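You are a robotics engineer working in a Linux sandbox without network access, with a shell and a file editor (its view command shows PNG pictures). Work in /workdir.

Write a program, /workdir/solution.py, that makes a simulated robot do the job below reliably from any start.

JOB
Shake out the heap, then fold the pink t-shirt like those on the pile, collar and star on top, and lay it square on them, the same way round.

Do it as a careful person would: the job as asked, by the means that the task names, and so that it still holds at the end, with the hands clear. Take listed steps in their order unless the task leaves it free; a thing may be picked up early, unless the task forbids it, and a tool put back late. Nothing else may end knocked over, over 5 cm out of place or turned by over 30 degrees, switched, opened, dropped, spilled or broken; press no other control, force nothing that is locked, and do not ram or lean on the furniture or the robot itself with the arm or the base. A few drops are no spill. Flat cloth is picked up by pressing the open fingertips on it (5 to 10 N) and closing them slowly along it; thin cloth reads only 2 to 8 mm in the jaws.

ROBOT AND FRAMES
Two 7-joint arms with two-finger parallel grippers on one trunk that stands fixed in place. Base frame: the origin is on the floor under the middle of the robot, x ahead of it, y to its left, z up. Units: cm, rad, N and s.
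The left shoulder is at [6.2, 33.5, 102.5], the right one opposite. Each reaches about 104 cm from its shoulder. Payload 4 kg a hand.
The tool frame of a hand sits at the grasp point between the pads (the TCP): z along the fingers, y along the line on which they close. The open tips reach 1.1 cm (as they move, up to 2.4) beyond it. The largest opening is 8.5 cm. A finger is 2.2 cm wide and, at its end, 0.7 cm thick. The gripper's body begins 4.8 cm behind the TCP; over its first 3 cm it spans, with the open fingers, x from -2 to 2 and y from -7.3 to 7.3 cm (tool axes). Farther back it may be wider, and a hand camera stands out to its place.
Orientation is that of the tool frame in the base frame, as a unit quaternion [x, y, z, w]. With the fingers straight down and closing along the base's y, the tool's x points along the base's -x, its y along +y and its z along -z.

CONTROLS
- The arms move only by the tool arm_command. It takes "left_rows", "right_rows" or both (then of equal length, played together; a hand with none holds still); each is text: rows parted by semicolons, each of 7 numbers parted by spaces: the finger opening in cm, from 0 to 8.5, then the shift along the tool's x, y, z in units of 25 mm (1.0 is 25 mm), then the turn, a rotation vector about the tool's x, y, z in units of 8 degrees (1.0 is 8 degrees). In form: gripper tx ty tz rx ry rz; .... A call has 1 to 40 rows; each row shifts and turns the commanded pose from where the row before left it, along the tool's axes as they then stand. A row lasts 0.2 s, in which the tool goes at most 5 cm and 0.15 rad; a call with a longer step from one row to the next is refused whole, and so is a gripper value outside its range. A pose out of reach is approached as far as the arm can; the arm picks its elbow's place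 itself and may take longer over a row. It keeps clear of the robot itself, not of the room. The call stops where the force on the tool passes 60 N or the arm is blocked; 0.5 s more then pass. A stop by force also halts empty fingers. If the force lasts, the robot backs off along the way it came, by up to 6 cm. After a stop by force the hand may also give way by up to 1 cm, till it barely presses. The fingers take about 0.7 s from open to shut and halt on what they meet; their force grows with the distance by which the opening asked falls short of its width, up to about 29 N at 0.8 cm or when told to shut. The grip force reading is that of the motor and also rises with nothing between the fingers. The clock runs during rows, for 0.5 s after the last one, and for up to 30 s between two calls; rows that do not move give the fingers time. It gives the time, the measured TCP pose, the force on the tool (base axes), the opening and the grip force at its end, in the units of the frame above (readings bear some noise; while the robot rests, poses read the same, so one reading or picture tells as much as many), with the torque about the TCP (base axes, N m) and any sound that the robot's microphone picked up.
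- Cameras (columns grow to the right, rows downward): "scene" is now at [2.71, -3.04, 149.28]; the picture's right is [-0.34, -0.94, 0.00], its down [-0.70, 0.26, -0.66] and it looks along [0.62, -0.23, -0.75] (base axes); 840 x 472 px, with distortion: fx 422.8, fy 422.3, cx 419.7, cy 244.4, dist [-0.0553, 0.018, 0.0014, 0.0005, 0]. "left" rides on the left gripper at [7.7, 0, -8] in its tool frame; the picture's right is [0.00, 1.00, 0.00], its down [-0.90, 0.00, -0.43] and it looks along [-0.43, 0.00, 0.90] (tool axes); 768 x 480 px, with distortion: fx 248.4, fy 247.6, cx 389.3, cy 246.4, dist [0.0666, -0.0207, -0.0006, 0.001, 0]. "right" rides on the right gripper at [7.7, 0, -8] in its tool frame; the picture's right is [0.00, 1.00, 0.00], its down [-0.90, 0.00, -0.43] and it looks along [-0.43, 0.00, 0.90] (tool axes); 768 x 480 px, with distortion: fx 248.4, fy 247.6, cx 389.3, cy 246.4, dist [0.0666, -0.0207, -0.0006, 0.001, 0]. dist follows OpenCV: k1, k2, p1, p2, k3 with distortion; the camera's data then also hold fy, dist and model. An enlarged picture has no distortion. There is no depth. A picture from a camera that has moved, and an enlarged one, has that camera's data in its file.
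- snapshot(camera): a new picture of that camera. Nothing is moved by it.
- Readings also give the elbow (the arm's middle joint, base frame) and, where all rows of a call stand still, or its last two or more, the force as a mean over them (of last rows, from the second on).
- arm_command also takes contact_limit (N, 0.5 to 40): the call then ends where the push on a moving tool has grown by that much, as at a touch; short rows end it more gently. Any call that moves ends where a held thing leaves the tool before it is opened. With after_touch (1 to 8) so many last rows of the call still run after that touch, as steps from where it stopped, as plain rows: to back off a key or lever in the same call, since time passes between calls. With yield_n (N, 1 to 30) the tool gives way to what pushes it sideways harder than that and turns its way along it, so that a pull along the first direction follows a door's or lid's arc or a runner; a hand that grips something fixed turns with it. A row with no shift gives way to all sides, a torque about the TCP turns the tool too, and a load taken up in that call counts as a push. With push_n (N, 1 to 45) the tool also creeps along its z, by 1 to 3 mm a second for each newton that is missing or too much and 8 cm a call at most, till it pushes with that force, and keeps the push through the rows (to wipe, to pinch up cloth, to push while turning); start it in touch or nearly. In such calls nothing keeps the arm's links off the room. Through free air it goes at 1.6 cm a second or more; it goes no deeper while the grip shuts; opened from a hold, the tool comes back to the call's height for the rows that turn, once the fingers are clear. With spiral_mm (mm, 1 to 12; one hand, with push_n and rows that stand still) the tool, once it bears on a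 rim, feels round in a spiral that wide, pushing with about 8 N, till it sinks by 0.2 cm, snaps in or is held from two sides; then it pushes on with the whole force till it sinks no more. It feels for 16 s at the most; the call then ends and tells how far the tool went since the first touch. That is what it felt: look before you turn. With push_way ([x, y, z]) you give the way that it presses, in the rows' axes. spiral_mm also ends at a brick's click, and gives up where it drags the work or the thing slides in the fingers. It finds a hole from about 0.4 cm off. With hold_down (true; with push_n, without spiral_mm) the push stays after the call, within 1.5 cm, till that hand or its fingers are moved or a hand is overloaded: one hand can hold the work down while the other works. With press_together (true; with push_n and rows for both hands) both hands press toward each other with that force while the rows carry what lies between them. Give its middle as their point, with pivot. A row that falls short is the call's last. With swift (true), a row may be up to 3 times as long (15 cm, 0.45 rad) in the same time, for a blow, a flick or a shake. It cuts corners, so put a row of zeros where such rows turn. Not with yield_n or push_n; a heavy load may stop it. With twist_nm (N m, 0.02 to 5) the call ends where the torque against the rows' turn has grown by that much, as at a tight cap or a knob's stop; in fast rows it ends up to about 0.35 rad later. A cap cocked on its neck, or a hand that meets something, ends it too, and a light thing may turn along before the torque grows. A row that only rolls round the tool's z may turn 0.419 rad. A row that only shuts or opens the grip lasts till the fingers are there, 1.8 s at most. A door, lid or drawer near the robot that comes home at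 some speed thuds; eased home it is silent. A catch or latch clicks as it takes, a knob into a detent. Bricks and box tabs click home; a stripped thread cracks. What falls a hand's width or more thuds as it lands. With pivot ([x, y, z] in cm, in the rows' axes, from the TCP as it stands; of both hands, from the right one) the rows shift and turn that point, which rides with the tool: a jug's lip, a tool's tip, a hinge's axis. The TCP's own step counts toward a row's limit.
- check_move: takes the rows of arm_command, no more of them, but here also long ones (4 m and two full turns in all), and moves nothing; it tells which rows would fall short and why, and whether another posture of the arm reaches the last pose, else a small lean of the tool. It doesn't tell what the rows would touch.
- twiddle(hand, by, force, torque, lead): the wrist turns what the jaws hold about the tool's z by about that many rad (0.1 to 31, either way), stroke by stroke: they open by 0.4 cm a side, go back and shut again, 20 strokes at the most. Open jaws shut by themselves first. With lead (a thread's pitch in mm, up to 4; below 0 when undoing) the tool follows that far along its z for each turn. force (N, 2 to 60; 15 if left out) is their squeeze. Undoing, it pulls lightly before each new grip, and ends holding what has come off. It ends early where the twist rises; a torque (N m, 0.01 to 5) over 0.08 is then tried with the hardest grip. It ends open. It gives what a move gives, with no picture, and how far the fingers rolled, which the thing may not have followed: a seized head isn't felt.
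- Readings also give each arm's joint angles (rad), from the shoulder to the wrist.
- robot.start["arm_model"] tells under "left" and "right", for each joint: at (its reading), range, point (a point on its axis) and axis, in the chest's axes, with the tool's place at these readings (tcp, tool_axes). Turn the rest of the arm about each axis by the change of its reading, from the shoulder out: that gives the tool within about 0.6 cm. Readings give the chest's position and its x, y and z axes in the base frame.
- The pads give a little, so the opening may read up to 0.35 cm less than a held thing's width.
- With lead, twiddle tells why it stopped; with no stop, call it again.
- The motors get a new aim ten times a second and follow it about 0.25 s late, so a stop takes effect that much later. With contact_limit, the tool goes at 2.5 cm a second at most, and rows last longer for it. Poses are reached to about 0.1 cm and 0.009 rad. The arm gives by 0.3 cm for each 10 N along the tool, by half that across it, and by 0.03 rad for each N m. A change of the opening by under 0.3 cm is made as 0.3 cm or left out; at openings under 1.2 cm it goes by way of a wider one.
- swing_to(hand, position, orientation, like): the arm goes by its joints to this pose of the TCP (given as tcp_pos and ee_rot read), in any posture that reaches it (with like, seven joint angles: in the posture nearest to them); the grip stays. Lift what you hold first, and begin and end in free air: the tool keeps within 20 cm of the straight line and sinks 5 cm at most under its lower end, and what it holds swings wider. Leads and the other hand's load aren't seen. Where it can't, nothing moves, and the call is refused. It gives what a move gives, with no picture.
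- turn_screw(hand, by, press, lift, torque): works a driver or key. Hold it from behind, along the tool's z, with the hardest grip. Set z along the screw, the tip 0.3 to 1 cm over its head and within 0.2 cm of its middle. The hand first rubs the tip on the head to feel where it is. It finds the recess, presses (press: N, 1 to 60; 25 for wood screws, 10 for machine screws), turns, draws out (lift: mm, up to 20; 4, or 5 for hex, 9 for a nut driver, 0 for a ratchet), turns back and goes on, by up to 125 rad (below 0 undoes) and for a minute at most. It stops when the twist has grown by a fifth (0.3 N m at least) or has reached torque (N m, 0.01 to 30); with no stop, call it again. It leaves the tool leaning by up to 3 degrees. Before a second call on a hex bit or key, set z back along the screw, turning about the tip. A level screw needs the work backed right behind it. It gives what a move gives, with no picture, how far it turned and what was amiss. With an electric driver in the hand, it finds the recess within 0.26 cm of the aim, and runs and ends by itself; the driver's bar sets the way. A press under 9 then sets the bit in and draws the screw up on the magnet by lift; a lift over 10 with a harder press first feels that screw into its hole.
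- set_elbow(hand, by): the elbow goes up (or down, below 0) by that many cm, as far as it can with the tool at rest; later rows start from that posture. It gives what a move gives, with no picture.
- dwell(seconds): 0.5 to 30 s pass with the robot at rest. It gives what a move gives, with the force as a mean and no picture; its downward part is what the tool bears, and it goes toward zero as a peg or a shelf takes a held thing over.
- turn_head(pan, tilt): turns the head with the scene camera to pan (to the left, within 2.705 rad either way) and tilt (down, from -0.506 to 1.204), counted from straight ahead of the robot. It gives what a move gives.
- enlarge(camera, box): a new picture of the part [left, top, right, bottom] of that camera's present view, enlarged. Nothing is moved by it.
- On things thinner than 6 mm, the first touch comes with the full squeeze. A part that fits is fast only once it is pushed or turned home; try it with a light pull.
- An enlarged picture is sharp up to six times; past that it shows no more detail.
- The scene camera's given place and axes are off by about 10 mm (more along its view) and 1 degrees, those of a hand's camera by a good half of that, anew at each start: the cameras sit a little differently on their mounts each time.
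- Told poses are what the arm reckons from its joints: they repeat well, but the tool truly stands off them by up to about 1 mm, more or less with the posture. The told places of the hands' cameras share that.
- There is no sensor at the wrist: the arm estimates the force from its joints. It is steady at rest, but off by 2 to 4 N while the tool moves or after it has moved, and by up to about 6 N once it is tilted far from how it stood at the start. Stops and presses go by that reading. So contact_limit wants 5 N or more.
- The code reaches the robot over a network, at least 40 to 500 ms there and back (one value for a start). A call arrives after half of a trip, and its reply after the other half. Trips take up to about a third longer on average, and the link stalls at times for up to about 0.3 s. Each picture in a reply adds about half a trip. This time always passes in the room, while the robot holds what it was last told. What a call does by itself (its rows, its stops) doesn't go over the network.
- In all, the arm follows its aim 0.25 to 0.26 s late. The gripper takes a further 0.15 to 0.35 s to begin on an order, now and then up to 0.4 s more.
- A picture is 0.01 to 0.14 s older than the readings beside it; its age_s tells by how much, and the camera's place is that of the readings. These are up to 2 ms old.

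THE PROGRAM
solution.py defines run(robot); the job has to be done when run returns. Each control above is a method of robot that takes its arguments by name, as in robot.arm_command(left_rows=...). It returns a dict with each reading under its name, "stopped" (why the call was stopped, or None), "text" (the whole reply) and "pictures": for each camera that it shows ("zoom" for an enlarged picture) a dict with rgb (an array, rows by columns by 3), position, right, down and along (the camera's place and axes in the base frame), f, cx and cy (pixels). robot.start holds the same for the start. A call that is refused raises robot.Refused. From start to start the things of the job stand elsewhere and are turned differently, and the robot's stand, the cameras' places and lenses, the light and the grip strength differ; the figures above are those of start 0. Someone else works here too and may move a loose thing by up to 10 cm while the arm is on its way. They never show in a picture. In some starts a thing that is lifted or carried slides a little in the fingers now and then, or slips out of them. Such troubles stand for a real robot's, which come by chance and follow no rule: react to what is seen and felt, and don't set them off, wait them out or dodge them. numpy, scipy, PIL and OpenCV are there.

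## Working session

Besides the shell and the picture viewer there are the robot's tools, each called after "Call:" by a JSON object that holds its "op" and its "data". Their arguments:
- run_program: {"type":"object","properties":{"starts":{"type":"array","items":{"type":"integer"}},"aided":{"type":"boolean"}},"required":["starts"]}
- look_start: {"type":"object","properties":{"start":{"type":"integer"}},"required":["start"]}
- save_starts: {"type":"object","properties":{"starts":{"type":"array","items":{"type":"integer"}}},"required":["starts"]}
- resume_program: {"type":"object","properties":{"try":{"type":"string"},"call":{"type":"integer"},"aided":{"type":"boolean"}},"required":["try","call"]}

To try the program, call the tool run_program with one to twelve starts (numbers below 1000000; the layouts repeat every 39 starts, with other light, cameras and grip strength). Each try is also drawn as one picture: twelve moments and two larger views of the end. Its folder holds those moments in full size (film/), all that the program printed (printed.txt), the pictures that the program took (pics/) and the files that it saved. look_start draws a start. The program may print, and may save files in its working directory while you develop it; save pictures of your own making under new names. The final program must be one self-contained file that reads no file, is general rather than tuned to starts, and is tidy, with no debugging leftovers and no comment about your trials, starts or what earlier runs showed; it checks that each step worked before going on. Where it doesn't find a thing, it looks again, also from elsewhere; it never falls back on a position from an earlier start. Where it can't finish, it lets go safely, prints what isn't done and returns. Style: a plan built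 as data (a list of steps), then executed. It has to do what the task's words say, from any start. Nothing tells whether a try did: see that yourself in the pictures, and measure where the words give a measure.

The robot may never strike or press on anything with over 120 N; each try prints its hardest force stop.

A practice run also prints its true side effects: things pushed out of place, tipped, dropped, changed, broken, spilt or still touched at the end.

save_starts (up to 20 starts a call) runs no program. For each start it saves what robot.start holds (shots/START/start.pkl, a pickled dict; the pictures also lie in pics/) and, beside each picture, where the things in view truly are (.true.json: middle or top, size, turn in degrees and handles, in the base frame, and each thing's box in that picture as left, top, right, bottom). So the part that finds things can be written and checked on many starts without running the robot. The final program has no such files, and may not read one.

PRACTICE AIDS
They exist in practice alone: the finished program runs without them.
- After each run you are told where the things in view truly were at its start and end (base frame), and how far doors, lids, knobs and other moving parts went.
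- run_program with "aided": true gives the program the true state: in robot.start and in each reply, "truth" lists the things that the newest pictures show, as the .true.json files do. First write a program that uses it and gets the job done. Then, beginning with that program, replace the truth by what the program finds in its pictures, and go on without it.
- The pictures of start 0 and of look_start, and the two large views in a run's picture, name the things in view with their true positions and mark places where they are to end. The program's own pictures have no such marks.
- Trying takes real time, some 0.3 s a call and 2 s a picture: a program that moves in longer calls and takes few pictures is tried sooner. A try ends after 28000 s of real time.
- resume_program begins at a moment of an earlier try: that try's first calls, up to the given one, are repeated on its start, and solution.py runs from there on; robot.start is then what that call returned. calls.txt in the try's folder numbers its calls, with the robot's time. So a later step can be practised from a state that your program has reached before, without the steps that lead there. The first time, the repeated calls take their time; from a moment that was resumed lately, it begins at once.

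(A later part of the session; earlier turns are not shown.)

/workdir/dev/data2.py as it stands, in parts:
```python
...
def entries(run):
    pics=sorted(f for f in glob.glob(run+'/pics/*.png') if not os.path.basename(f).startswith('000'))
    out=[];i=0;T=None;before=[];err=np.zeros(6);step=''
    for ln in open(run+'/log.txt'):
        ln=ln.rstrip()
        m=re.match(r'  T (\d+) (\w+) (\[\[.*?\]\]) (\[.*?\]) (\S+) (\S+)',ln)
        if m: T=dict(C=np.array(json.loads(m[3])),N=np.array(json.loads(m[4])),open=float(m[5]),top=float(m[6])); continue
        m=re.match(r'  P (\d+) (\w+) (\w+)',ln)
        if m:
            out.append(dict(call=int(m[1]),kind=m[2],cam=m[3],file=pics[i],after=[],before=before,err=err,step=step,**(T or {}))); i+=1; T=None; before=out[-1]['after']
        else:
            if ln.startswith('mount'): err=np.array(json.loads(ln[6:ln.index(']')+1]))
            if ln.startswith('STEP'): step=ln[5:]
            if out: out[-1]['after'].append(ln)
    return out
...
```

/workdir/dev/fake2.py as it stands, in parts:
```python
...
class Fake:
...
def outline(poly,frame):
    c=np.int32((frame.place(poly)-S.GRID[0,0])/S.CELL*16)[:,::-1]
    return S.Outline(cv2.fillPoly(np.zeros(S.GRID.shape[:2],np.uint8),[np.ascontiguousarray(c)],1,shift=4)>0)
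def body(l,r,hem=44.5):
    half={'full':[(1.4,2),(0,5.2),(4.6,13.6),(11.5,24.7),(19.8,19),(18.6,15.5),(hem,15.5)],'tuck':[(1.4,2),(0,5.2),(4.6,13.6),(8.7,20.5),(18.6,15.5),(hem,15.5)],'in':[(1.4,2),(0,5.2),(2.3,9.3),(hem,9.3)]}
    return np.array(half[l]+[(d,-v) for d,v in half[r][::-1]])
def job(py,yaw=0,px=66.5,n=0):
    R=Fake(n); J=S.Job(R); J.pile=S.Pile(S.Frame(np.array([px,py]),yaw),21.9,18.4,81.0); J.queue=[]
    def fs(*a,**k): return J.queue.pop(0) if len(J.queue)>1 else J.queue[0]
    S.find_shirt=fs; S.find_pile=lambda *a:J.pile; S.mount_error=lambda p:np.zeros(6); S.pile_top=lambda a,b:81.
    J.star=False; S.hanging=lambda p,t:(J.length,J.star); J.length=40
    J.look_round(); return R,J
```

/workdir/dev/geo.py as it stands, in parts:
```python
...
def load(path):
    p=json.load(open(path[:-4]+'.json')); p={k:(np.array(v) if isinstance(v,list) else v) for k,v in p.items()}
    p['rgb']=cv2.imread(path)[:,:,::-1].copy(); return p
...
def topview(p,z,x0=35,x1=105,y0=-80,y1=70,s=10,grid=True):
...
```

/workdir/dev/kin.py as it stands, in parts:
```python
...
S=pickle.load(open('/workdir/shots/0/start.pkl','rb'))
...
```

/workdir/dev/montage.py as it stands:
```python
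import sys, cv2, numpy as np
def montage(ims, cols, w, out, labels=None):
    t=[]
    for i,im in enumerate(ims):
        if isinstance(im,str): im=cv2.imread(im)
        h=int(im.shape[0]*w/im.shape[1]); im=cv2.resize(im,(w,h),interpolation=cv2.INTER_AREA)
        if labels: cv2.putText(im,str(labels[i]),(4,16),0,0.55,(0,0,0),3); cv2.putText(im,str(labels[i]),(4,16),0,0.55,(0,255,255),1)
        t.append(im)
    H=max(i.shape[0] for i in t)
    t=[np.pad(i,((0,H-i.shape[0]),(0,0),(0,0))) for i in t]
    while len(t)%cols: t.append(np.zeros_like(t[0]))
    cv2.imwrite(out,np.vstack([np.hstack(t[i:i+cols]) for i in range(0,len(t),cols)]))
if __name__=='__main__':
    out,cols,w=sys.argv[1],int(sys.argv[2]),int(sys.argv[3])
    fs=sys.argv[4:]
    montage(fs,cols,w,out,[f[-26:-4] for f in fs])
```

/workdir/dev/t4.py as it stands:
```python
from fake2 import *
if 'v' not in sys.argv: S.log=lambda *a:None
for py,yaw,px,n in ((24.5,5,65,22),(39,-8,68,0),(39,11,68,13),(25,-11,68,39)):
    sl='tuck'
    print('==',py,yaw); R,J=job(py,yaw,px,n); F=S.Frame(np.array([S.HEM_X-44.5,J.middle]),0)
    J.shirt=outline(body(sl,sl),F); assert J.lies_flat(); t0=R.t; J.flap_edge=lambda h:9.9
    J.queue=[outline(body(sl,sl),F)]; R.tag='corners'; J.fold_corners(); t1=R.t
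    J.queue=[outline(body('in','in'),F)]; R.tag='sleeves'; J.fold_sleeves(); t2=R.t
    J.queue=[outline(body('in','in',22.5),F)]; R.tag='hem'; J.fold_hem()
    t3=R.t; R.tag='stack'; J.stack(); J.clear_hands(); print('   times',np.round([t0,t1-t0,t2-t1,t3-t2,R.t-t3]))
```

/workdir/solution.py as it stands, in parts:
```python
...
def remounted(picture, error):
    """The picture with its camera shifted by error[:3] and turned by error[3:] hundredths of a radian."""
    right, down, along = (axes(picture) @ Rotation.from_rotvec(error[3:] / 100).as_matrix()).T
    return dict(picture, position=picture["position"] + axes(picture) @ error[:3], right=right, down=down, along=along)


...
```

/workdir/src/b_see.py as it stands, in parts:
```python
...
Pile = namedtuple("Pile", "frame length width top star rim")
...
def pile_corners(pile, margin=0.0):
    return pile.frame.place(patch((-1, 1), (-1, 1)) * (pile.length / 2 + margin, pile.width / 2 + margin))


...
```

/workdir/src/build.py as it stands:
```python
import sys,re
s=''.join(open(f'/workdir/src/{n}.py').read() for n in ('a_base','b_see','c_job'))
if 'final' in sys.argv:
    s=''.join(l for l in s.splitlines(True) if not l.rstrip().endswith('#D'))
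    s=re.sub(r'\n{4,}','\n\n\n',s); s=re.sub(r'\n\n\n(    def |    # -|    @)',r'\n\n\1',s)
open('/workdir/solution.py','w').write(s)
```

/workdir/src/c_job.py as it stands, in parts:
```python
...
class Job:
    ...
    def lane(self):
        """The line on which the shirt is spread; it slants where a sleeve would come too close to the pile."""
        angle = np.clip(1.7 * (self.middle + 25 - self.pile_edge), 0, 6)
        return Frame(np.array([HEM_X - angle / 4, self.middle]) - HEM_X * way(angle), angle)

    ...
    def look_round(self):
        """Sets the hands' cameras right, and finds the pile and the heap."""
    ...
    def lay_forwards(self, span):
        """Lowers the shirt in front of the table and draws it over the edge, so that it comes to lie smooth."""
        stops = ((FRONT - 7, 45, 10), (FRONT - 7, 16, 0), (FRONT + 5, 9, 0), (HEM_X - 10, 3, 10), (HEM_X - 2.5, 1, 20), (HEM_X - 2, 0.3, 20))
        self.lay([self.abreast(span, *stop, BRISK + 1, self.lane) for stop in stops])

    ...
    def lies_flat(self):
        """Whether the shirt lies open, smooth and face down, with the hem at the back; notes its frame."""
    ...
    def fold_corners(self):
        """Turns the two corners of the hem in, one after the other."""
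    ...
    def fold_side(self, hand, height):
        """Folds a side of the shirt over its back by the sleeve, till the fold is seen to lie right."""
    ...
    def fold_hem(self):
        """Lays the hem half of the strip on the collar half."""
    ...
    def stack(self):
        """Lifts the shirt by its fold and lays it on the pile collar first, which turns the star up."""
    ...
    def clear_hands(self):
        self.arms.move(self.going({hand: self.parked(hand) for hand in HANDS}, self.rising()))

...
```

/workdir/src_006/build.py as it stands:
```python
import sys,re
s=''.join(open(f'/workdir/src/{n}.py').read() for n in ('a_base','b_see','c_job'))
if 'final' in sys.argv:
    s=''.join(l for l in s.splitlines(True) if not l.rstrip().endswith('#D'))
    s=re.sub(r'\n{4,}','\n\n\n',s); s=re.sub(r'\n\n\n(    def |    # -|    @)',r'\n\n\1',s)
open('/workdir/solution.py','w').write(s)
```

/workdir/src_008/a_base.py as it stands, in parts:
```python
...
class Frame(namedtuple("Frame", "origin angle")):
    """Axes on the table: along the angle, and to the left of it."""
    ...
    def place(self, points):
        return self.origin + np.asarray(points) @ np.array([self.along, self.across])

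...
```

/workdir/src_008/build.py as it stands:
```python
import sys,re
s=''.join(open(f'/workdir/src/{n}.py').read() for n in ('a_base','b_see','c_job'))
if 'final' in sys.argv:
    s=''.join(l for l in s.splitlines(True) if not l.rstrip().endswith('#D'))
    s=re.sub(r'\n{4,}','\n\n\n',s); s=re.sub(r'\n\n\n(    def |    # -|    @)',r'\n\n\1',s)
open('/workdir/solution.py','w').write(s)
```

```bash
cd /workdir/dev; python - <<'E'
import re
s=open('data2.py').read()
s=s.replace("if ln.startswith('mount'): err=np.array(json.loads(ln[6:ln.index(']')+1]))","if ln.startswith('mount') and not err.any(): err=np.array(json.loads(ln[6:ln.index(']')+1]))")
open('data2.py','w').write(s)
s=open('fake2.py').read()
i=s.index('def job(')
s=s[:i]+'''def job(py,yaw=0,px=66.5,n=0):
    R=Fake(n); J=S.Job(R); J.pile=P=S.Pile(S.Frame(np.array([px,py]),yaw),21.9,18.6,81.0,np.array([px,py]),np.array([[px,py]])); J.now=None
    S.find_shirt=lambda *a,**k:J.now; S.find_pile=lambda *a:P; S.mount_error=lambda p:np.zeros(6); S.pile_top=lambda a,b:81.; S.stacked_neatly=lambda a,b:True
    J.star=False; S.hanging=lambda p,t:(J.length,J.star); J.length=40
    J.now=outline(body('tuck','tuck'),S.Frame(np.array([47,-5]),0)); J.look_round(); c=S.pile_corners(P); R.boxes=R.boxes+[(np.r_[c.min(0)+1,77],np.r_[c.max(0)-1,81])]; return R,J
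'''
open('fake2.py','w').write(s)
open('t4.py','w').write('''from fake2 import *
if 'v' not in sys.argv: S.log=lambda *a:None
for py,yaw,px,n in ((24.5,5,65,22),(39,-8,68,0),(39,11,68,13),(25,-11,68,39),(25,11,65,24),(32,0,66,24)):
  for sl in ('tuck','full'):
    print('==',py,yaw,sl); R,J=job(py,yaw,px,n); F=S.Frame(J.lane.place((S.HEM_X-44.5,0)),J.lane.angle); J.holds=['hem']
    R.tag='forwards'; J.lay_forwards(27)
    J.now=outline(body(sl,sl),F); assert J.lies_flat(); T=[R.t]; J.flap_edge=lambda h:9.9
    R.tag='corners'; J.fold_corners(); T.append(R.t)
    R.tag='right'; J.fold_side('right',1.4); T.append(R.t); J.now=outline(body(sl,'in'),F)
    R.tag='left'; J.fold_side('left',2.2); T.append(R.t); J.now=outline(body('in','in'),F)
    R.tag='hem'; J.fold_hem(); T.append(R.t); J.now=outline(body('in','in',22.5),F)
    R.tag='stack'; J.stack(); J.clear_hands(); T.append(R.t); print('   times',np.diff(T).round(), F.origin.round(1), round(F.angle,1))
''')
E
python ../src/build.py; python t4.py; grep -c mount ../runs/006_start14/log.txt; grep mount ../runs/008_start14/log.txt ../runs/006_start14/log.txt; python - <<'E'
import json,glob
print(open(glob.glob('/workdir/shots/0/pics/*scene.true.json')[0]).read()[:1500])
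E
```

```text
== 24.5 5 tuck
   !!! corners room -0.1 right 8 [89.0, -23.0, 79.0] [0.08, 1.26, -0.09, 0.56, 0.04, 0.86, 0.06]
   !!! corners gap 2.8 12 [86.0, 6.0, 80.0] [86.0, -7.0, 81.0]
   !!! hem gap 2.8 14 [86.0, -1.0, 80.0] [87.0, -14.0, 80.0]
   !!! hem wrist 0.22 left 26 [51.0, -2.0, 82.0] [-0.19, 1.0, -0.86, 1.83, 0.12, 0.22, 2.23]
   !!! hem gap 2.8 0 [86.0, -1.0, 81.0] [87.0, -14.0, 81.0]
   !!! stack room -0.7 right 9 [68.0, -17.0, 80.0] [-0.22, 1.16, -0.53, 1.01, -0.1, 1.08, -1.44]
   times [12. 12. 11. 14. 19.] [ 46.4 -11.7] 6.0
== 24.5 5 full
   !!! corners room -0.1 right 8 [89.0, -23.0, 79.0] [0.08, 1.26, -0.09, 0.57, 0.04, 0.86, 0.06]
   !!! corners gap 2.8 12 [86.0, 6.0, 80.0] [86.0, -7.0, 81.0]
   !!! hem gap 2.8 14 [86.0, -1.0, 80.0] [87.0, -14.0, 80.0]
   !!! hem wrist 0.22 left 26 [51.0, -2.0, 82.0] [-0.2, 1.0, -0.86, 1.83, 0.12, 0.22, 2.24]
   !!! hem gap 2.8 0 [86.0, -1.0, 81.0] [87.0, -14.0, 81.0]
   !!! stack room -0.7 right 9 [68.0, -17.0, 80.0] [-0.22, 1.16, -0.53, 1.01, -0.1, 1.08, -1.44]
   times [12. 12. 12. 14. 19.] [ 46.4 -11.7] 6.0
== 39 -8 tuck
   !!! hem gap 2.9 14 [88.0, 4.0, 80.0] [88.0, -10.0, 80.0]
   !!! hem gap 2.9 0 [88.0, 4.0, 81.0] [88.0, -10.0, 81.0]
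   times [12. 12. 11. 14. 20.] [47.7 -3. ] 0.0
== 39 -8 full
   !!! hem gap 3.0 14 [88.0, 4.0, 80.0] [88.0, -10.0, 80.0]
   !!! hem gap 3.0 0 [88.0, 4.0, 81.0] [88.0, -10.0, 81.0]
   times [12. 12. 12. 14. 20.] [47.7 -3. ] 0.0
== 39 11 tuck
   !!! hem gap 2.9 14 [88.0, 4.0, 80.0] [88.0, -10.0, 80.0]
   !!! hem gap 2.9 0 [88.0, 4.0, 81.0] [88.0, -10.0, 81.0]
   times [12. 12. 11. 14. 20.] [47.7 -3. ] 0.0
== 39 11 full
   !!! hem gap 3.0 14 [88.0, 4.0, 80.0] [88.0, -10.0, 80.0]
   !!! hem gap 3.0 0 [88.0, 4.0, 81.0] [88.0, -10.0, 81.0]
   times [12. 12. 12. 14. 20.] [47.7 -3. ] 0.0
== 25 -11 tuck
   !!! corners room -0.1 right 8 [89.0, -23.0, 79.0] [0.08, 1.26, -0.09, 0.56, 0.04, 0.86, 0.06]
   !!! corners gap 2.8 12 [86.0, 6.0, 80.0] [86.0, -7.0, 81.0]
   !!! hem gap 2.8 14 [86.0, -1.0, 80.0] [87.0, -14.0, 80.0]
   !!! hem wrist 0.22 left 26 [51.0, -2.0, 82.0] [-0.19, 1.0, -0.86, 1.83, 0.12, 0.22, 2.23]
   !!! hem gap 2.8 0 [86.0, -1.0, 81.0] [87.0, -14.0, 81.0]
   !!! stack room -0.7 right 9 [68.0, -17.0, 80.0] [-0.22, 1.16, -0.53, 1.01, -0.1, 1.08, -1.44]
   !!! stack room 0.4 left 15 [78.0, 30.0, 105.0] [-0.32, 0.94, -0.57, 0.6, -0.01, 1.38, -1.28]
   !!! stack room 0.2 left 1 [78.0, 30.0, 102.0] [-0.29, 0.99, -0.55, 0.55, 0.01, 1.44, -1.29]
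   times [12. 12. 11. 14. 20.] [ 46.4 -11.7] 6.0
== 25 -11 full
   !!! corners room -0.1 right 8 [89.0, -23.0, 79.0] [0.08, 1.26, -0.09, 0.57, 0.04, 0.86, 0.06]
   !!! corners gap 2.8 12 [86.0, 6.0, 80.0] [86.0, -7.0, 81.0]
   !!! hem gap 2.8 14 [86.0, -1.0, 80.0] [87.0, -14.0, 80.0]
   !!! hem wrist 0.22 left 26 [51.0, -2.0, 82.0] [-0.2, 1.0, -0.86, 1.83, 0.12, 0.22, 2.24]
   !!! hem gap 2.8 0 [86.0, -1.0, 81.0] [87.0, -14.0, 81.0]
   !!! stack room -0.7 right 9 [68.0, -17.0, 80.0] [-0.22, 1.16, -0.53, 1.01, -0.1, 1.08, -1.44]
   !!! stack room 0.4 left 15 [78.0, 30.0, 105.0] [-0.32, 0.94, -0.57, 0.6, -0.01, 1.38, -1.28]
   !!! stack room 0.2 left 1 [78.0, 30.0, 102.0] [-0.29, 0.99, -0.55, 0.55, 0.01, 1.44, -1.29]
   times [12. 12. 11. 14. 20.] [ 46.4 -11.7] 6.0
== 25 11 tuck
   !!! corners room -0.1 right 8 [89.0, -23.0, 79.0] [0.08, 1.26, -0.09, 0.56, 0.04, 0.86, 0.06]
   !!! corners gap 2.8 12 [86.0, 6.0, 80.0] [86.0, -7.0, 81.0]
   !!! hem gap 2.8 14 [86.0, -1.0, 80.0] [87.0, -14.0, 80.0]
   !!! hem wrist 0.22 left 26 [51.0, -2.0, 82.0] [-0.19, 1.0, -0.86, 1.83, 0.12, 0.22, 2.23]
   !!! hem gap 2.8 0 [86.0, -1.0, 81.0] [87.0, -14.0, 81.0]
   !!! stack room -0.7 right 9 [68.0, -17.0, 80.0] [-0.22, 1.16, -0.53, 1.01, -0.1, 1.08, -1.44]
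   times [12. 12. 11. 14. 19.] [ 46.4 -11.7] 6.0
== 25 11 full
   !!! corners room -0.1 right 8 [89.0, -23.0, 79.0] [0.08, 1.26, -0.09, 0.57, 0.04, 0.86, 0.06]
   !!! corners gap 2.8 12 [86.0, 6.0, 80.0] [86.0, -7.0, 81.0]
   !!! hem gap 2.8 14 [86.0, -1.0, 80.0] [87.0, -14.0, 80.0]
   !!! hem wrist 0.22 left 26 [51.0, -2.0, 82.0] [-0.2, 1.0, -0.86, 1.83, 0.12, 0.22, 2.24]
   !!! hem gap 2.8 0 [86.0, -1.0, 81.0] [87.0, -14.0, 81.0]
   !!! stack room -0.7 right 9 [68.0, -17.0, 80.0] [-0.22, 1.16, -0.53, 1.01, -0.1, 1.08, -1.44]
   times [12. 12. 11. 14. 19.] [ 46.4 -11.7] 6.0
== 32 0 tuck
   !!! corners gap 3.2 12 [89.0, 10.0, 80.0] [88.0, -3.0, 81.0]
   !!! hem gap 3.2 14 [88.0, 3.0, 80.0] [88.0, -11.0, 80.0]
   !!! hem gap 3.2 0 [88.0, 3.0, 81.0] [88.0, -11.0, 81.0]
   times [12. 12. 11. 14. 19.] [47.7 -3.6] 0.0
== 32 0 full
   !!! hem gap 3.2 14 [88.0, 3.0, 80.0] [88.0, -11.0, 80.0]
   !!! hem gap 3.2 0 [88.0, 3.0, 81.0] [88.0, -11.0, 81.0]
   times [12. 12. 12. 14. 19.] [47.7 -3.6] 0.0
1
../runs/008_start14/log.txt:mount [-0.29, 0.38, -0.24, 0.13, 0.01, -1.09] 2167 1998
../runs/008_start14/log.txt:mount [-0.46, -0.02, -0.65, 0.11, -0.92, -0.64] 1056 869
../runs/006_start14/log.txt:mount [-0.32, 0.37, 0.04, 0.44, -0.13, -1.37] 552 451
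{"time_s": 0.0, "things": [{"name": "pink t-shirt", "centre": [61.0, -26.8, 79.7], "corners": [[69.1, -35.2, 77.8], [69.8, -18.4, 77.7], [57.6, -17.6, 80.7], [48.2, -31.1, 76.8]], "top_z": 84.6, "own_corners": [[60.2, -27.4, 77.1], [66.0, -26.6, 77.1], [70.0, -26.2, 77.2], [51.9, -27.9, 77.1]], "lies_open": 0.24, "neck": [70.5, -31.9, 77.3], "box": [388, 198, 482, 287]}, {"name": "dust extractor switch", "centre": [73.1, -54.0, 79.9], "handles": [[72.6, -54.0, 79.8]], "moves": "turns", "axis": [0.0, 1.0, 0.0], "pivot": [74.2, -54.0, 80.3], "now": -18.0, "shut_open": [-18.0, 18.0], "box": [518, 174, 526, 183]}, {"name": "green towel", "centre": [66.1, -65.9, 79.7], "corners": [[81.7, -70.0, 80.5], [81.4, -66.7, 80.5], [56.5, -62.0, 80.6], [57.1, -71.8, 77.8]], "top_z": 84.7, "own_corners": [[68.4, -59.2, 77.3], [55.0, -66.3, 77.3], [56.1, -64.7, 81.3], [81.4, -66.7, 80.5]], "lies_open": 0.23, "box": [546, 143, 618, 222]}]}
```

```bash
cd /workdir/dev; ls ../runs/008_start14/pics | head -40; python - <<'E'
from data2 import *
import solution as S
ims=[]
for f in ('../runs/008_start14/pics/002_right.png',):
    pass
import glob
fs=sorted(glob.glob('../runs/008_start14/pics/*_right.png'))[:7]
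montage([cv2.imread(f)[...,::-1] for f in fs[:6]],2,768,'/workdir/view/a.png',[os.path.basename(f) for f in fs[:6]])
E
```

```text
074_scene.json
074_scene.png
076_left.json
076_left.png
077_right.json
077_right.png
081_left.json
081_left.png
082_right.json
082_right.png
084_left.json
084_left.png
085_right.json
085_right.png
087_left.json
087_left.png
088_right.json
088_right.png
091_left.json
091_left.png
092_right.json
092_right.png
094_left.json
094_left.png
095_scene.json
095_scene.png
097_left.json
097_left.png
098_right.json
098_right.png
099_zoom.json
099_zoom.png
102_left.json
102_left.png
103_scene.json
103_scene.png
104_zoom.json
104_zoom.png
106_right.json
106_right.png
```

View /workdir/view/a.png

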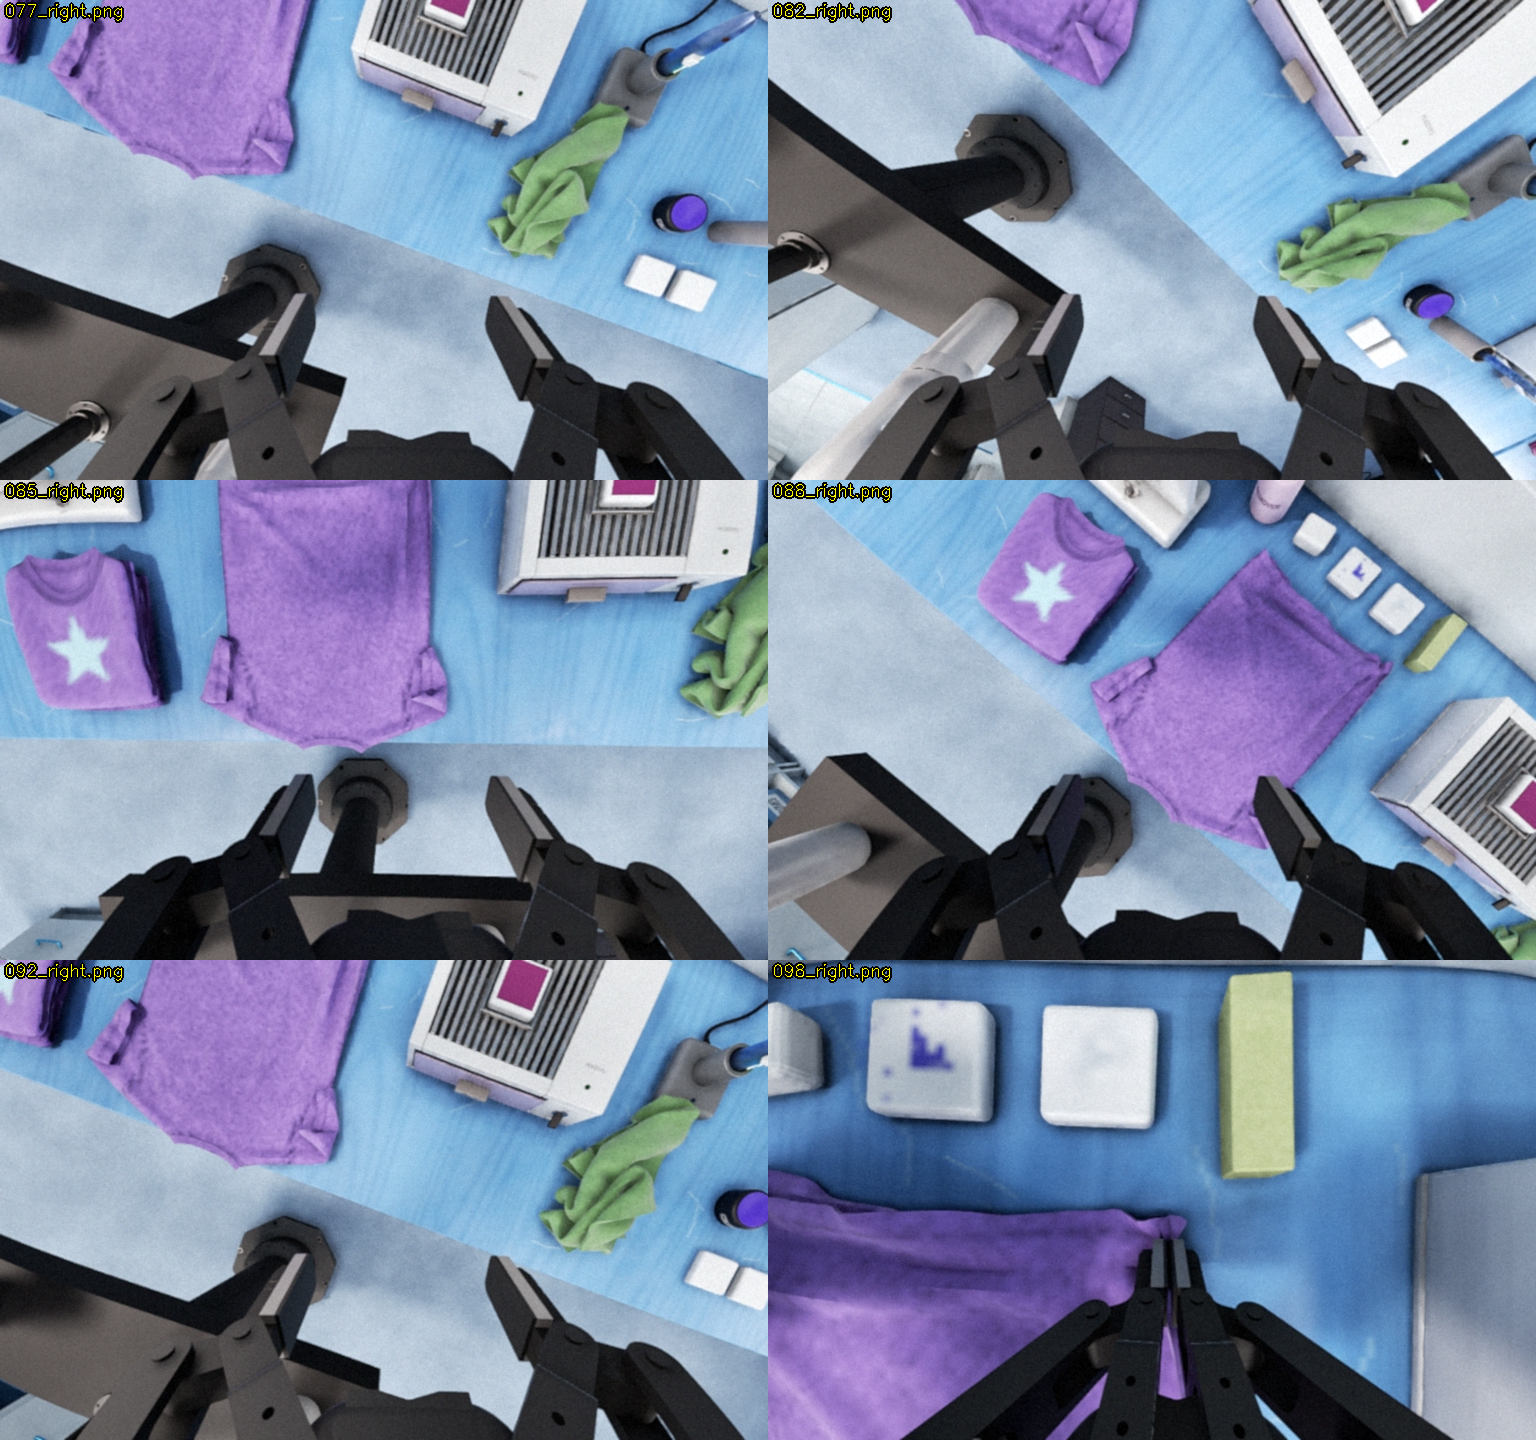

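```bash
cd /workdir/dev; python - <<'E'
from data2 import *
import solution as S
er=np.array([-0.46,-0.02,-0.65,0.11,-0.92,-0.64])
ims=[];lab=[]
for z in (77,83.5,84.5):
  for n in ('085','088','092'):
    p=S.remounted(load(f'../runs/008_start14/pics/{n}_right.png'),er)
    im=topview(p,z,68,100,-40,-20,s=16,grid=True); ims.append(im); lab.append(f'{n} z{z}')
montage(ims,9,200,'/workdir/view/a.png',lab) if 0 else montage(ims,3,320,'/workdir/view/a.png',lab)
E
sed -n 1,40p geo.py
```

```text
import numpy as np, cv2, json
def load(path):
    p=json.load(open(path[:-4]+'.json')); p={k:(np.array(v) if isinstance(v,list) else v) for k,v in p.items()}
    p['rgb']=cv2.imread(path)[:,:,::-1].copy(); return p
def project(p,P):
    P=np.asarray(P,float); d=P-p['position']
    z=d@p['along']; zz=np.where(z>1e-3,z,1e-3); x=d@p['right']/zz; y=d@p['down']/zz
    k=p.get('dist')
    r2=x*x+y*y
    bad=(z<=1e-3)|(r2>3.6)
    if k is not None:
        s=1+k[0]*r2+k[1]*r2*r2+k[4]*r2**3
        x,y=x*s+2*k[2]*x*y+k[3]*(r2+2*x*x), y*s+k[2]*(r2+2*y*y)+2*k[3]*x*y
    u=p['cx']+p['f']*x; v=p['cy']+p.get('fy',p['f'])*y
    return np.stack([np.where(bad,-1e4,u),np.where(bad,-1e4,v)],-1)
def topview(p,z,x0=35,x1=105,y0=-80,y1=70,s=10,grid=True):
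    X,Y=np.meshgrid(x1-np.arange(int((x1-x0)*s))/s, y1-np.arange(int((y1-y0)*s))/s, indexing='ij')
    uv=project(p,np.stack([X,Y,np.full_like(X,z)],-1)).astype(np.float32)
    im=cv2.remap(p['rgb'],uv[...,0],uv[...,1],cv2.INTER_CUBIC)[:,:,::-1].copy()
    if grid:
        for x in range(int(np.ceil(x0/10)*10),int(x1)+1,10):
            for y in range(int(np.ceil(y0/10)*10),int(y1)+1,10):
                cv2.drawMarker(im,(int((y1-y)*s),int((x1-x)*s)),(255,0,0),0,7)
            cv2.putText(im,str(x),(0,int((x1-x)*s)+5),0,0.5,(255,0,0),1)
        for y in range(int(np.ceil(y0/10)*10),int(y1)+1,10): cv2.putText(im,str(y),(int((y1-y)*s)-10,12),0,0.5,(255,0,0),1)
    return im
```

View /workdir/view/a.png

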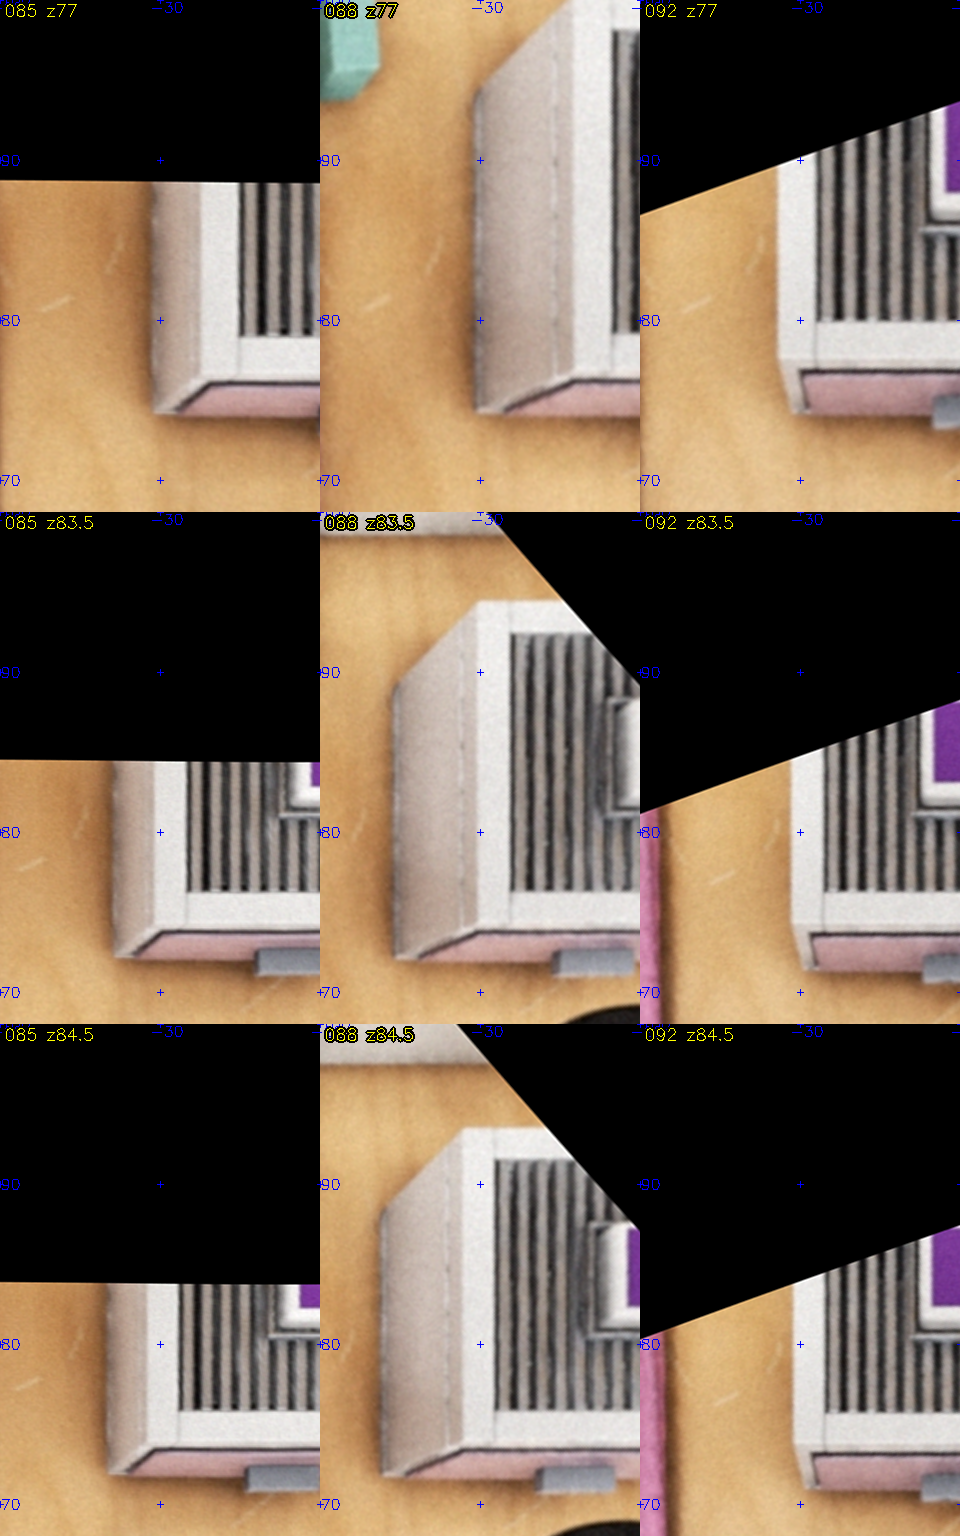

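```bash
cd /workdir/dev; python - <<'E'
import json,glob,numpy as np
for n in range(39):
    T={}
    for f in glob.glob(f'/workdir/shots/{n}/pics/*.true.json'):
        for t in json.load(open(f))['things']: T.setdefault(t['name'],[]).append(t)
    if n==0: print({k:v[0] for k,v in T.items() if 'shirt' in k and k!='pink t-shirt' or 'pile' in k})
    o=[]
    for k,v in T.items():
        if ('shirt' in k and k!='pink t-shirt') or 'pile' in k:
            t=max(v,key=lambda t:t.get('top',t.get('centre',[0,0,0]))[2]); o.append((k[:8],t.get('top',t.get('centre')),t.get('turned')))
    print(n,o[-1:] , T['pink t-shirt'][0]['centre'] if 'pink t-shirt' in T else None)
E
```

```text
{}
0 [] [61.0, -26.8, 79.7]
1 [] [61.3, -27.5, 79.7]
2 [] [63.6, -27.9, 79.7]
3 [] [63.3, -28.1, 79.7]
4 [('folded p', [68.2, 32.4, 80.1], None)] [61.0, -26.7, 79.7]
5 [] [61.9, -27.3, 79.8]
6 [('folded p', [66.4, 24.9, 80.1], None)] [61.6, -26.2, 79.8]
7 [('folded p', [66.5, 29.8, 80.1], None)] [62.4, -25.5, 79.8]
8 [] [62.9, -28.2, 79.7]
9 [('folded p', [67.7, 35.7, 80.1], None)] [62.0, -25.7, 79.8]
10 [('folded p', [66.9, 37.9, 80.1], None)] [63.0, -24.8, 79.7]
11 [('folded p', [66.9, 27.2, 80.1], None)] [62.9, -24.8, 79.7]
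12 [] [64.0, -25.5, 79.7]
13 [] [61.8, -26.0, 79.8]
14 [] [62.1, -25.6, 79.8]
15 [('folded p', [67.5, 24.7, 80.1], None)] [64.3, -26.0, 79.7]
16 [] [62.1, -27.5, 79.8]
17 [('folded p', [65.7, 27.9, 80.1], None)] [62.9, -25.4, 79.8]
18 [] [64.4, -26.6, 79.7]
19 [] [62.0, -27.4, 79.8]
20 [] [63.3, -25.6, 79.8]
21 [] [62.3, -28.2, 79.7]
22 [] [62.7, -24.8, 79.7]
23 [('folded p', [67.1, 35.9, 80.1], None)] [61.4, -27.6, 79.7]
24 [] [62.8, -28.2, 79.7]
25 [] [61.3, -27.5, 79.7]
26 [] [61.9, -28.0, 79.7]
27 [] [63.6, -25.1, 79.7]
28 [('folded p', [67.3, 32.0, 80.1], None)] [62.8, -25.4, 79.8]
29 [] [62.9, -27.6, 79.8]
30 [] [61.3, -27.6, 79.7]
31 [] [62.4, -25.5, 79.8]
32 [] [61.9, -25.8, 79.8]
33 [] [63.1, -25.5, 79.8]
34 [('folded p', [67.0, 32.8, 80.1], None)] [62.9, -27.6, 79.8]
35 [('folded p', [67.8, 26.5, 80.1], None)] [63.1, -25.5, 79.8]
36 [] [63.7, -27.0, 79.8]
37 [] [61.0, -26.9, 79.7]
38 [('folded p', [66.2, 25.8, 80.1], None)] [61.0, -26.1, 79.7]
```

```bash
cd /workdir/dev; grep -h "^pile" ../runs/005_*/log.txt ../runs/006_*/log.txt | cut -c1-100; python - <<'E'
import json,glob,numpy as np
for n in (4,6,7,9,10,11,15,17,23,28,34,35,38):
    for f in glob.glob(f'/workdir/shots/{n}/pics/*.true.json'):
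        for t in json.load(open(f))['things']:
            if t['name'].startswith('folded p'): print(n,f[-22:],t); break
E
```

```text
pile [65.5   36.875]
pile [66.25  32.375]
pile [66.125 36.875]
pile [66.375 26.625]
pile [67.75 27.75]
pile [64.875 30.   ]
pile [68.25 32.5 ]
pile [68.    38.625]
pile [66.    25.375]
pile [66.25  29.875]
pile [66.875 36.   ]
pile [66.875 35.25 ]
pile [66.45, 28.5] 7.51 21.8 18.5 80.67 star [-2.43, 0.02] 38.94
pile [66.52, 28.64] 8.01 21.6 18.3 80.67 star [-2.69, 0.13] 38.31
pile [66.26, 23.43] 5.18 21.8 18.9 80.36 star [-2.45, -0.09] 44.38
pile [66.65, 32.02] 3.55 22.0 18.6 80.58 star [-2.41, 0.07] 41.94
pile [66.76, 32.06] 3.67 21.8 18.6 80.58 star [-2.72, 0.12] 41.69
pile [66.89, 24.69] 6.44 21.7 18.6 80.48 star [-2.51, -0.12] 39.31
pile [65.53, 22.49] -0.32 21.9 18.8 80.65 star [-2.51, -0.09] 41.88
pile [65.2, 27.9] 0.66 21.9 18.6 80.51 star [-2.55, -0.02] 37.69
pile [66.16, 33.91] 3.38 22.0 18.4 80.25 star [-2.56, 0.12] 39.56
pile [66.48, 29.09] 0.13 21.9 18.6 80.35 star [-2.45, 0.01] 35.62
pile [65.96, 30.77] 5.55 21.7 18.5 80.76 star [-2.46, 0.06] 40.56
pile [66.37, 31.79] -5.85 21.8 18.2 81.0 star [-2.47, 0.13] 39.12
pile [66.69, 35.93] -7.69 22.0 18.3 80.68 star [-2.49, 0.24] 41.5
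pile [66.77, 35.9] -7.77 21.7 18.3 80.68 star [-2.78, 0.18] 41.0
4 cs/000_scene.true.json {'name': 'folded pink t-shirt', 'centre': [68.2, 32.4, 80.1], 'size': [18.9, 22.9, 2.1], 'yaw': -86.0, 'tilt': 0, 'foot_top_z': [79.1, 81.2], 'box': [83, 263, 180, 366]}
4 cs/000_right.true.json {'name': 'folded pink t-shirt', 'centre': [68.2, 32.4, 80.1], 'size': [18.9, 22.9, 2.1], 'yaw': -86.0, 'tilt': 0, 'foot_top_z': [79.1, 81.2], 'box': [725, 271, 824, 361]}
4 ics/000_left.true.json {'name': 'folded pink t-shirt', 'centre': [68.2, 32.4, 80.1], 'size': [18.9, 22.9, 2.1], 'yaw': -86.0, 'tilt': 0, 'foot_top_z': [79.1, 81.2], 'box': [519, 199, 668, 322]}
6 cs/000_scene.true.json {'name': 'folded pink t-shirt', 'centre': [66.4, 24.9, 80.1], 'size': [18.9, 22.9, 2.1], 'yaw': -89.0, 'tilt': 0, 'foot_top_z': [79.1, 81.2], 'box': [63, 320, 173, 416]}
6 cs/000_right.true.json {'name': 'folded pink t-shirt', 'centre': [66.4, 24.9, 80.1], 'size': [18.9, 22.9, 2.1], 'yaw': -89.0, 'tilt': 0, 'foot_top_z': [79.1, 81.2], 'box': [681, 251, 824, 346]}
6 ics/000_left.true.json {'name': 'folded pink t-shirt', 'centre': [66.4, 24.9, 80.1], 'size': [18.9, 22.9, 2.1], 'yaw': -89.0, 'tilt': 0, 'foot_top_z': [79.1, 81.2], 'box': [457, 300, 586, 395]}
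7 cs/000_scene.true.json {'name': 'folded pink t-shirt', 'centre': [66.5, 29.8, 80.1], 'size': [18.9, 22.9, 2.1], 'yaw': -89.0, 'tilt': 0, 'foot_top_z': [79.1, 81.2], 'box': [169, 235, 254, 322]}
7 cs/000_right.true.json {'name': 'folded pink t-shirt', 'centre': [66.5, 29.8, 80.1], 'size': [18.9, 22.9, 2.1], 'yaw': -89.0, 'tilt': 0, 'foot_top_z': [79.1, 81.2], 'box': [779, 287, 823, 354]}
7 ics/000_left.true.json {'name': 'folded pink t-shirt', 'centre': [66.5, 29.8, 80.1], 'size': [18.9, 22.9, 2.1], 'yaw': -89.0, 'tilt': 0, 'foot_top_z': [79.1, 81.2], 'box': [516, 173, 709, 325]}
9 cs/000_scene.true.json {'name': 'folded pink t-shirt', 'centre': [67.7, 35.7, 80.1], 'size': [18.9, 22.9, 2.1], 'yaw': -90.0, 'tilt': 0, 'foot_top_z': [79.1, 81.2], 'box': [-16, 354, 112, 495]}
9 cs/000_right.true.json {'name': 'folded pink t-shirt', 'centre': [67.7, 35.7, 80.1], 'size': [18.9, 22.9, 2.1], 'yaw': -90.0, 'tilt': 0, 'foot_top_z': [79.1, 81.2], 'box': [746, 250, 824, 351]}
9 ics/000_left.true.json {'name': 'folded pink t-shirt', 'centre': [67.7, 35.7, 80.1], 'size': [18.9, 22.9, 2.1], 'yaw': -90.0, 'tilt': 0, 'foot_top_z': [79.1, 81.2], 'box': [509, 202, 663, 321]}
10 cs/000_scene.true.json {'name': 'folded pink t-shirt', 'centre': [66.9, 37.9, 80.1], 'size': [18.9, 22.9, 2.1], 'yaw': -87.0, 'tilt': 0, 'foot_top_z': [79.1, 81.2], 'box': [99, 264, 195, 363]}
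10 cs/000_right.true.json {'name': 'folded pink t-shirt', 'centre': [66.9, 37.9, 80.1], 'size': [18.9, 22.9, 2.1], 'yaw': -87.0, 'tilt': 0, 'foot_top_z': [79.1, 81.2], 'box': [772, 272, 823, 353]}
10 ics/000_left.true.json {'name': 'folded pink t-shirt', 'centre': [66.9, 37.9, 80.1], 'size': [18.9, 22.9, 2.1], 'yaw': -87.0, 'tilt': 0, 'foot_top_z': [79.1, 81.2], 'box': [527, 192, 682, 316]}
11 cs/000_scene.true.json {'name': 'folded pink t-shirt', 'centre': [66.9, 27.2, 80.1], 'size': [18.9, 22.9, 2.1], 'yaw': -92.0, 'tilt': 0, 'foot_top_z': [79.1, 81.2], 'box': [20, 376, 143, 493]}
11 cs/000_right.true.json {'name': 'folded pink t-shirt', 'centre': [66.9, 27.2, 80.1], 'size': [18.9, 22.9, 2.1], 'yaw': -92.0, 'tilt': 0, 'foot_top_z': [79.1, 81.2], 'box': [674, 257, 821, 354]}
11 ics/000_left.true.json {'name': 'folded pink t-shirt', 'centre': [66.9, 27.2, 80.1], 'size': [18.9, 22.9, 2.1], 'yaw': -92.0, 'tilt': 0, 'foot_top_z': [79.1, 81.2], 'box': [464, 189, 600, 307]}
15 cs/000_scene.true.json {'name': 'folded pink t-shirt', 'centre': [67.5, 24.7, 80.1], 'size': [18.9, 22.9, 2.1], 'yaw': -83.0, 'tilt': 0, 'foot_top_z': [79.1, 81.2], 'box': [198, 243, 278, 321]}
15 cs/000_right.true.json {'name': 'folded pink t-shirt', 'centre': [67.5, 24.7, 80.1], 'size': [18.9, 22.9, 2.1], 'yaw': -83.0, 'tilt': 0, 'foot_top_z': [79.1, 81.2], 'box': [810, 342, 820, 360]}
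15 ics/000_left.true.json {'name': 'folded pink t-shirt', 'centre': [67.5, 24.7, 80.1], 'size': [18.9, 22.9, 2.1], 'yaw': -83.0, 'tilt': 0, 'foot_top_z': [79.1, 81.2], 'box': [472, 201, 604, 322]}
17 cs/000_scene.true.json {'name': 'folded pink t-shirt', 'centre': [65.7, 27.9, 80.1], 'size': [18.9, 22.9, 2.1], 'yaw': -89.0, 'tilt': 0, 'foot_top_z': [79.1, 81.2], 'box': [176, 258, 254, 341]}
17 cs/000_right.true.json {'name': 'folded pink t-shirt', 'centre': [65.7, 27.9, 80.1], 'size': [18.9, 22.9, 2.1], 'yaw': -89.0, 'tilt': 0, 'foot_top_z': [79.1, 81.2], 'box': [732, 250, 824, 360]}
17 ics/000_left.true.json {'name': 'folded pink t-shirt', 'centre': [65.7, 27.9, 80.1], 'size': [18.9, 22.9, 2.1], 'yaw': -89.0, 'tilt': 0, 'foot_top_z': [79.1, 81.2], 'box': [470, 188, 607, 308]}
23 cs/000_scene.true.json {'name': 'folded pink t-shirt', 'centre': [67.1, 35.9, 80.1], 'size': [18.9, 22.9, 2.1], 'yaw': -97.0, 'tilt': 0, 'foot_top_z': [79.1, 81.2], 'box': [139, 262, 228, 340]}
23 cs/000_right.true.json {'name': 'folded pink t-shirt', 'centre': [67.1, 35.9, 80.1], 'size': [18.9, 22.9, 2.1], 'yaw': -97.0, 'tilt': 0, 'foot_top_z': [79.1, 81.2], 'box': [762, 291, 823, 372]}
23 ics/000_left.true.json {'name': 'folded pink t-shirt', 'centre': [67.1, 35.9, 80.1], 'size': [18.9, 22.9, 2.1], 'yaw': -97.0, 'tilt': 0, 'foot_top_z': [79.1, 81.2], 'box': [519, 193, 694, 324]}
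28 cs/000_scene.true.json {'name': 'folded pink t-shirt', 'centre': [67.3, 32.0, 80.1], 'size': [18.9, 22.9, 2.1], 'yaw': -79.0, 'tilt': 0, 'foot_top_z': [79.1, 81.2], 'box': [141, 251, 233, 342]}
28 cs/000_right.true.json {'name': 'folded pink t-shirt', 'centre': [67.3, 32.0, 80.1], 'size': [18.9, 22.9, 2.1], 'yaw': -79.0, 'tilt': 0, 'foot_top_z': [79.1, 81.2], 'box': [730, 246, 824, 354]}
28 ics/000_left.true.json {'name': 'folded pink t-shirt', 'centre': [67.3, 32.0, 80.1], 'size': [18.9, 22.9, 2.1], 'yaw': -79.0, 'tilt': 0, 'foot_top_z': [79.1, 81.2], 'box': [482, 184, 597, 302]}
34 cs/000_scene.true.json {'name': 'folded pink t-shirt', 'centre': [67.0, 32.8, 80.1], 'size': [18.9, 22.9, 2.1], 'yaw': -81.0, 'tilt': 0, 'foot_top_z': [79.1, 81.2], 'box': [196, 238, 270, 311]}
34 cs/000_right.true.json {'name': 'folded pink t-shirt', 'centre': [67.0, 32.8, 80.1], 'size': [18.9, 22.9, 2.1], 'yaw': -81.0, 'tilt': 0, 'foot_top_z': [79.1, 81.2], 'box': [767, 277, 823, 372]}
34 ics/000_left.true.json {'name': 'folded pink t-shirt', 'centre': [67.0, 32.8, 80.1], 'size': [18.9, 22.9, 2.1], 'yaw': -81.0, 'tilt': 0, 'foot_top_z': [79.1, 81.2], 'box': [512, 197, 658, 328]}
35 cs/000_scene.true.json {'name': 'folded pink t-shirt', 'centre': [67.8, 26.5, 80.1], 'size': [18.9, 22.9, 2.1], 'yaw': -84.0, 'tilt': 0, 'foot_top_z': [79.1, 81.2], 'box': [193, 231, 274, 312]}
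35 cs/000_right.true.json {'name': 'folded pink t-shirt', 'centre': [67.8, 26.5, 80.1], 'size': [18.9, 22.9, 2.1], 'yaw': -84.0, 'tilt': 0, 'foot_top_z': [79.1, 81.2], 'box': [742, 261, 824, 373]}
35 ics/000_left.true.json {'name': 'folded pink t-shirt', 'centre': [67.8, 26.5, 80.1], 'size': [18.9, 22.9, 2.1], 'yaw': -84.0, 'tilt': 0, 'foot_top_z': [79.1, 81.2], 'box': [462, 198, 586, 318]}
38 cs/000_scene.true.json {'name': 'folded pink t-shirt', 'centre': [66.2, 25.8, 80.1], 'size': [18.9, 22.9, 2.1], 'yaw': -95.0, 'tilt': 0, 'foot_top_z': [79.1, 81.2], 'box': [221, 238, 292, 307]}
38 cs/000_right.true.json {'name': 'folded pink t-shirt', 'centre': [66.2, 25.8, 80.1], 'size': [18.9, 22.9, 2.1], 'yaw': -95.0, 'tilt': 0, 'foot_top_z': [79.1, 81.2], 'box': [692, 261, 824, 355]}
38 ics/000_left.true.json {'name': 'folded pink t-shirt', 'centre': [66.2, 25.8, 80.1], 'size': [18.9, 22.9, 2.1], 'yaw': -95.0, 'tilt': 0, 'foot_top_z': [79.1, 81.2], 'box': [469, 186, 616, 310]}
```

```bash
cd /workdir/dev; ls ../runs/008_start14/pics | tail -22 | grep png; python - <<'E'
from data2 import *
import glob
fs=sorted(glob.glob('../runs/008_start14/pics/*_zoom.png'))[-3:]+['../runs/008_start14/pics/095_scene.png']
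montage([cv2.imread(f) for f in fs],2,800,'/workdir/view/a.png',[os.path.basename(f) for f in fs])
E
```

```text
155_left.png
156_right.png
158_zoom.png
160_zoom.png
162_zoom.png
163_left.png
164_right.png
167_left.png
168_zoom.png
170_left.png
171_zoom.png
```

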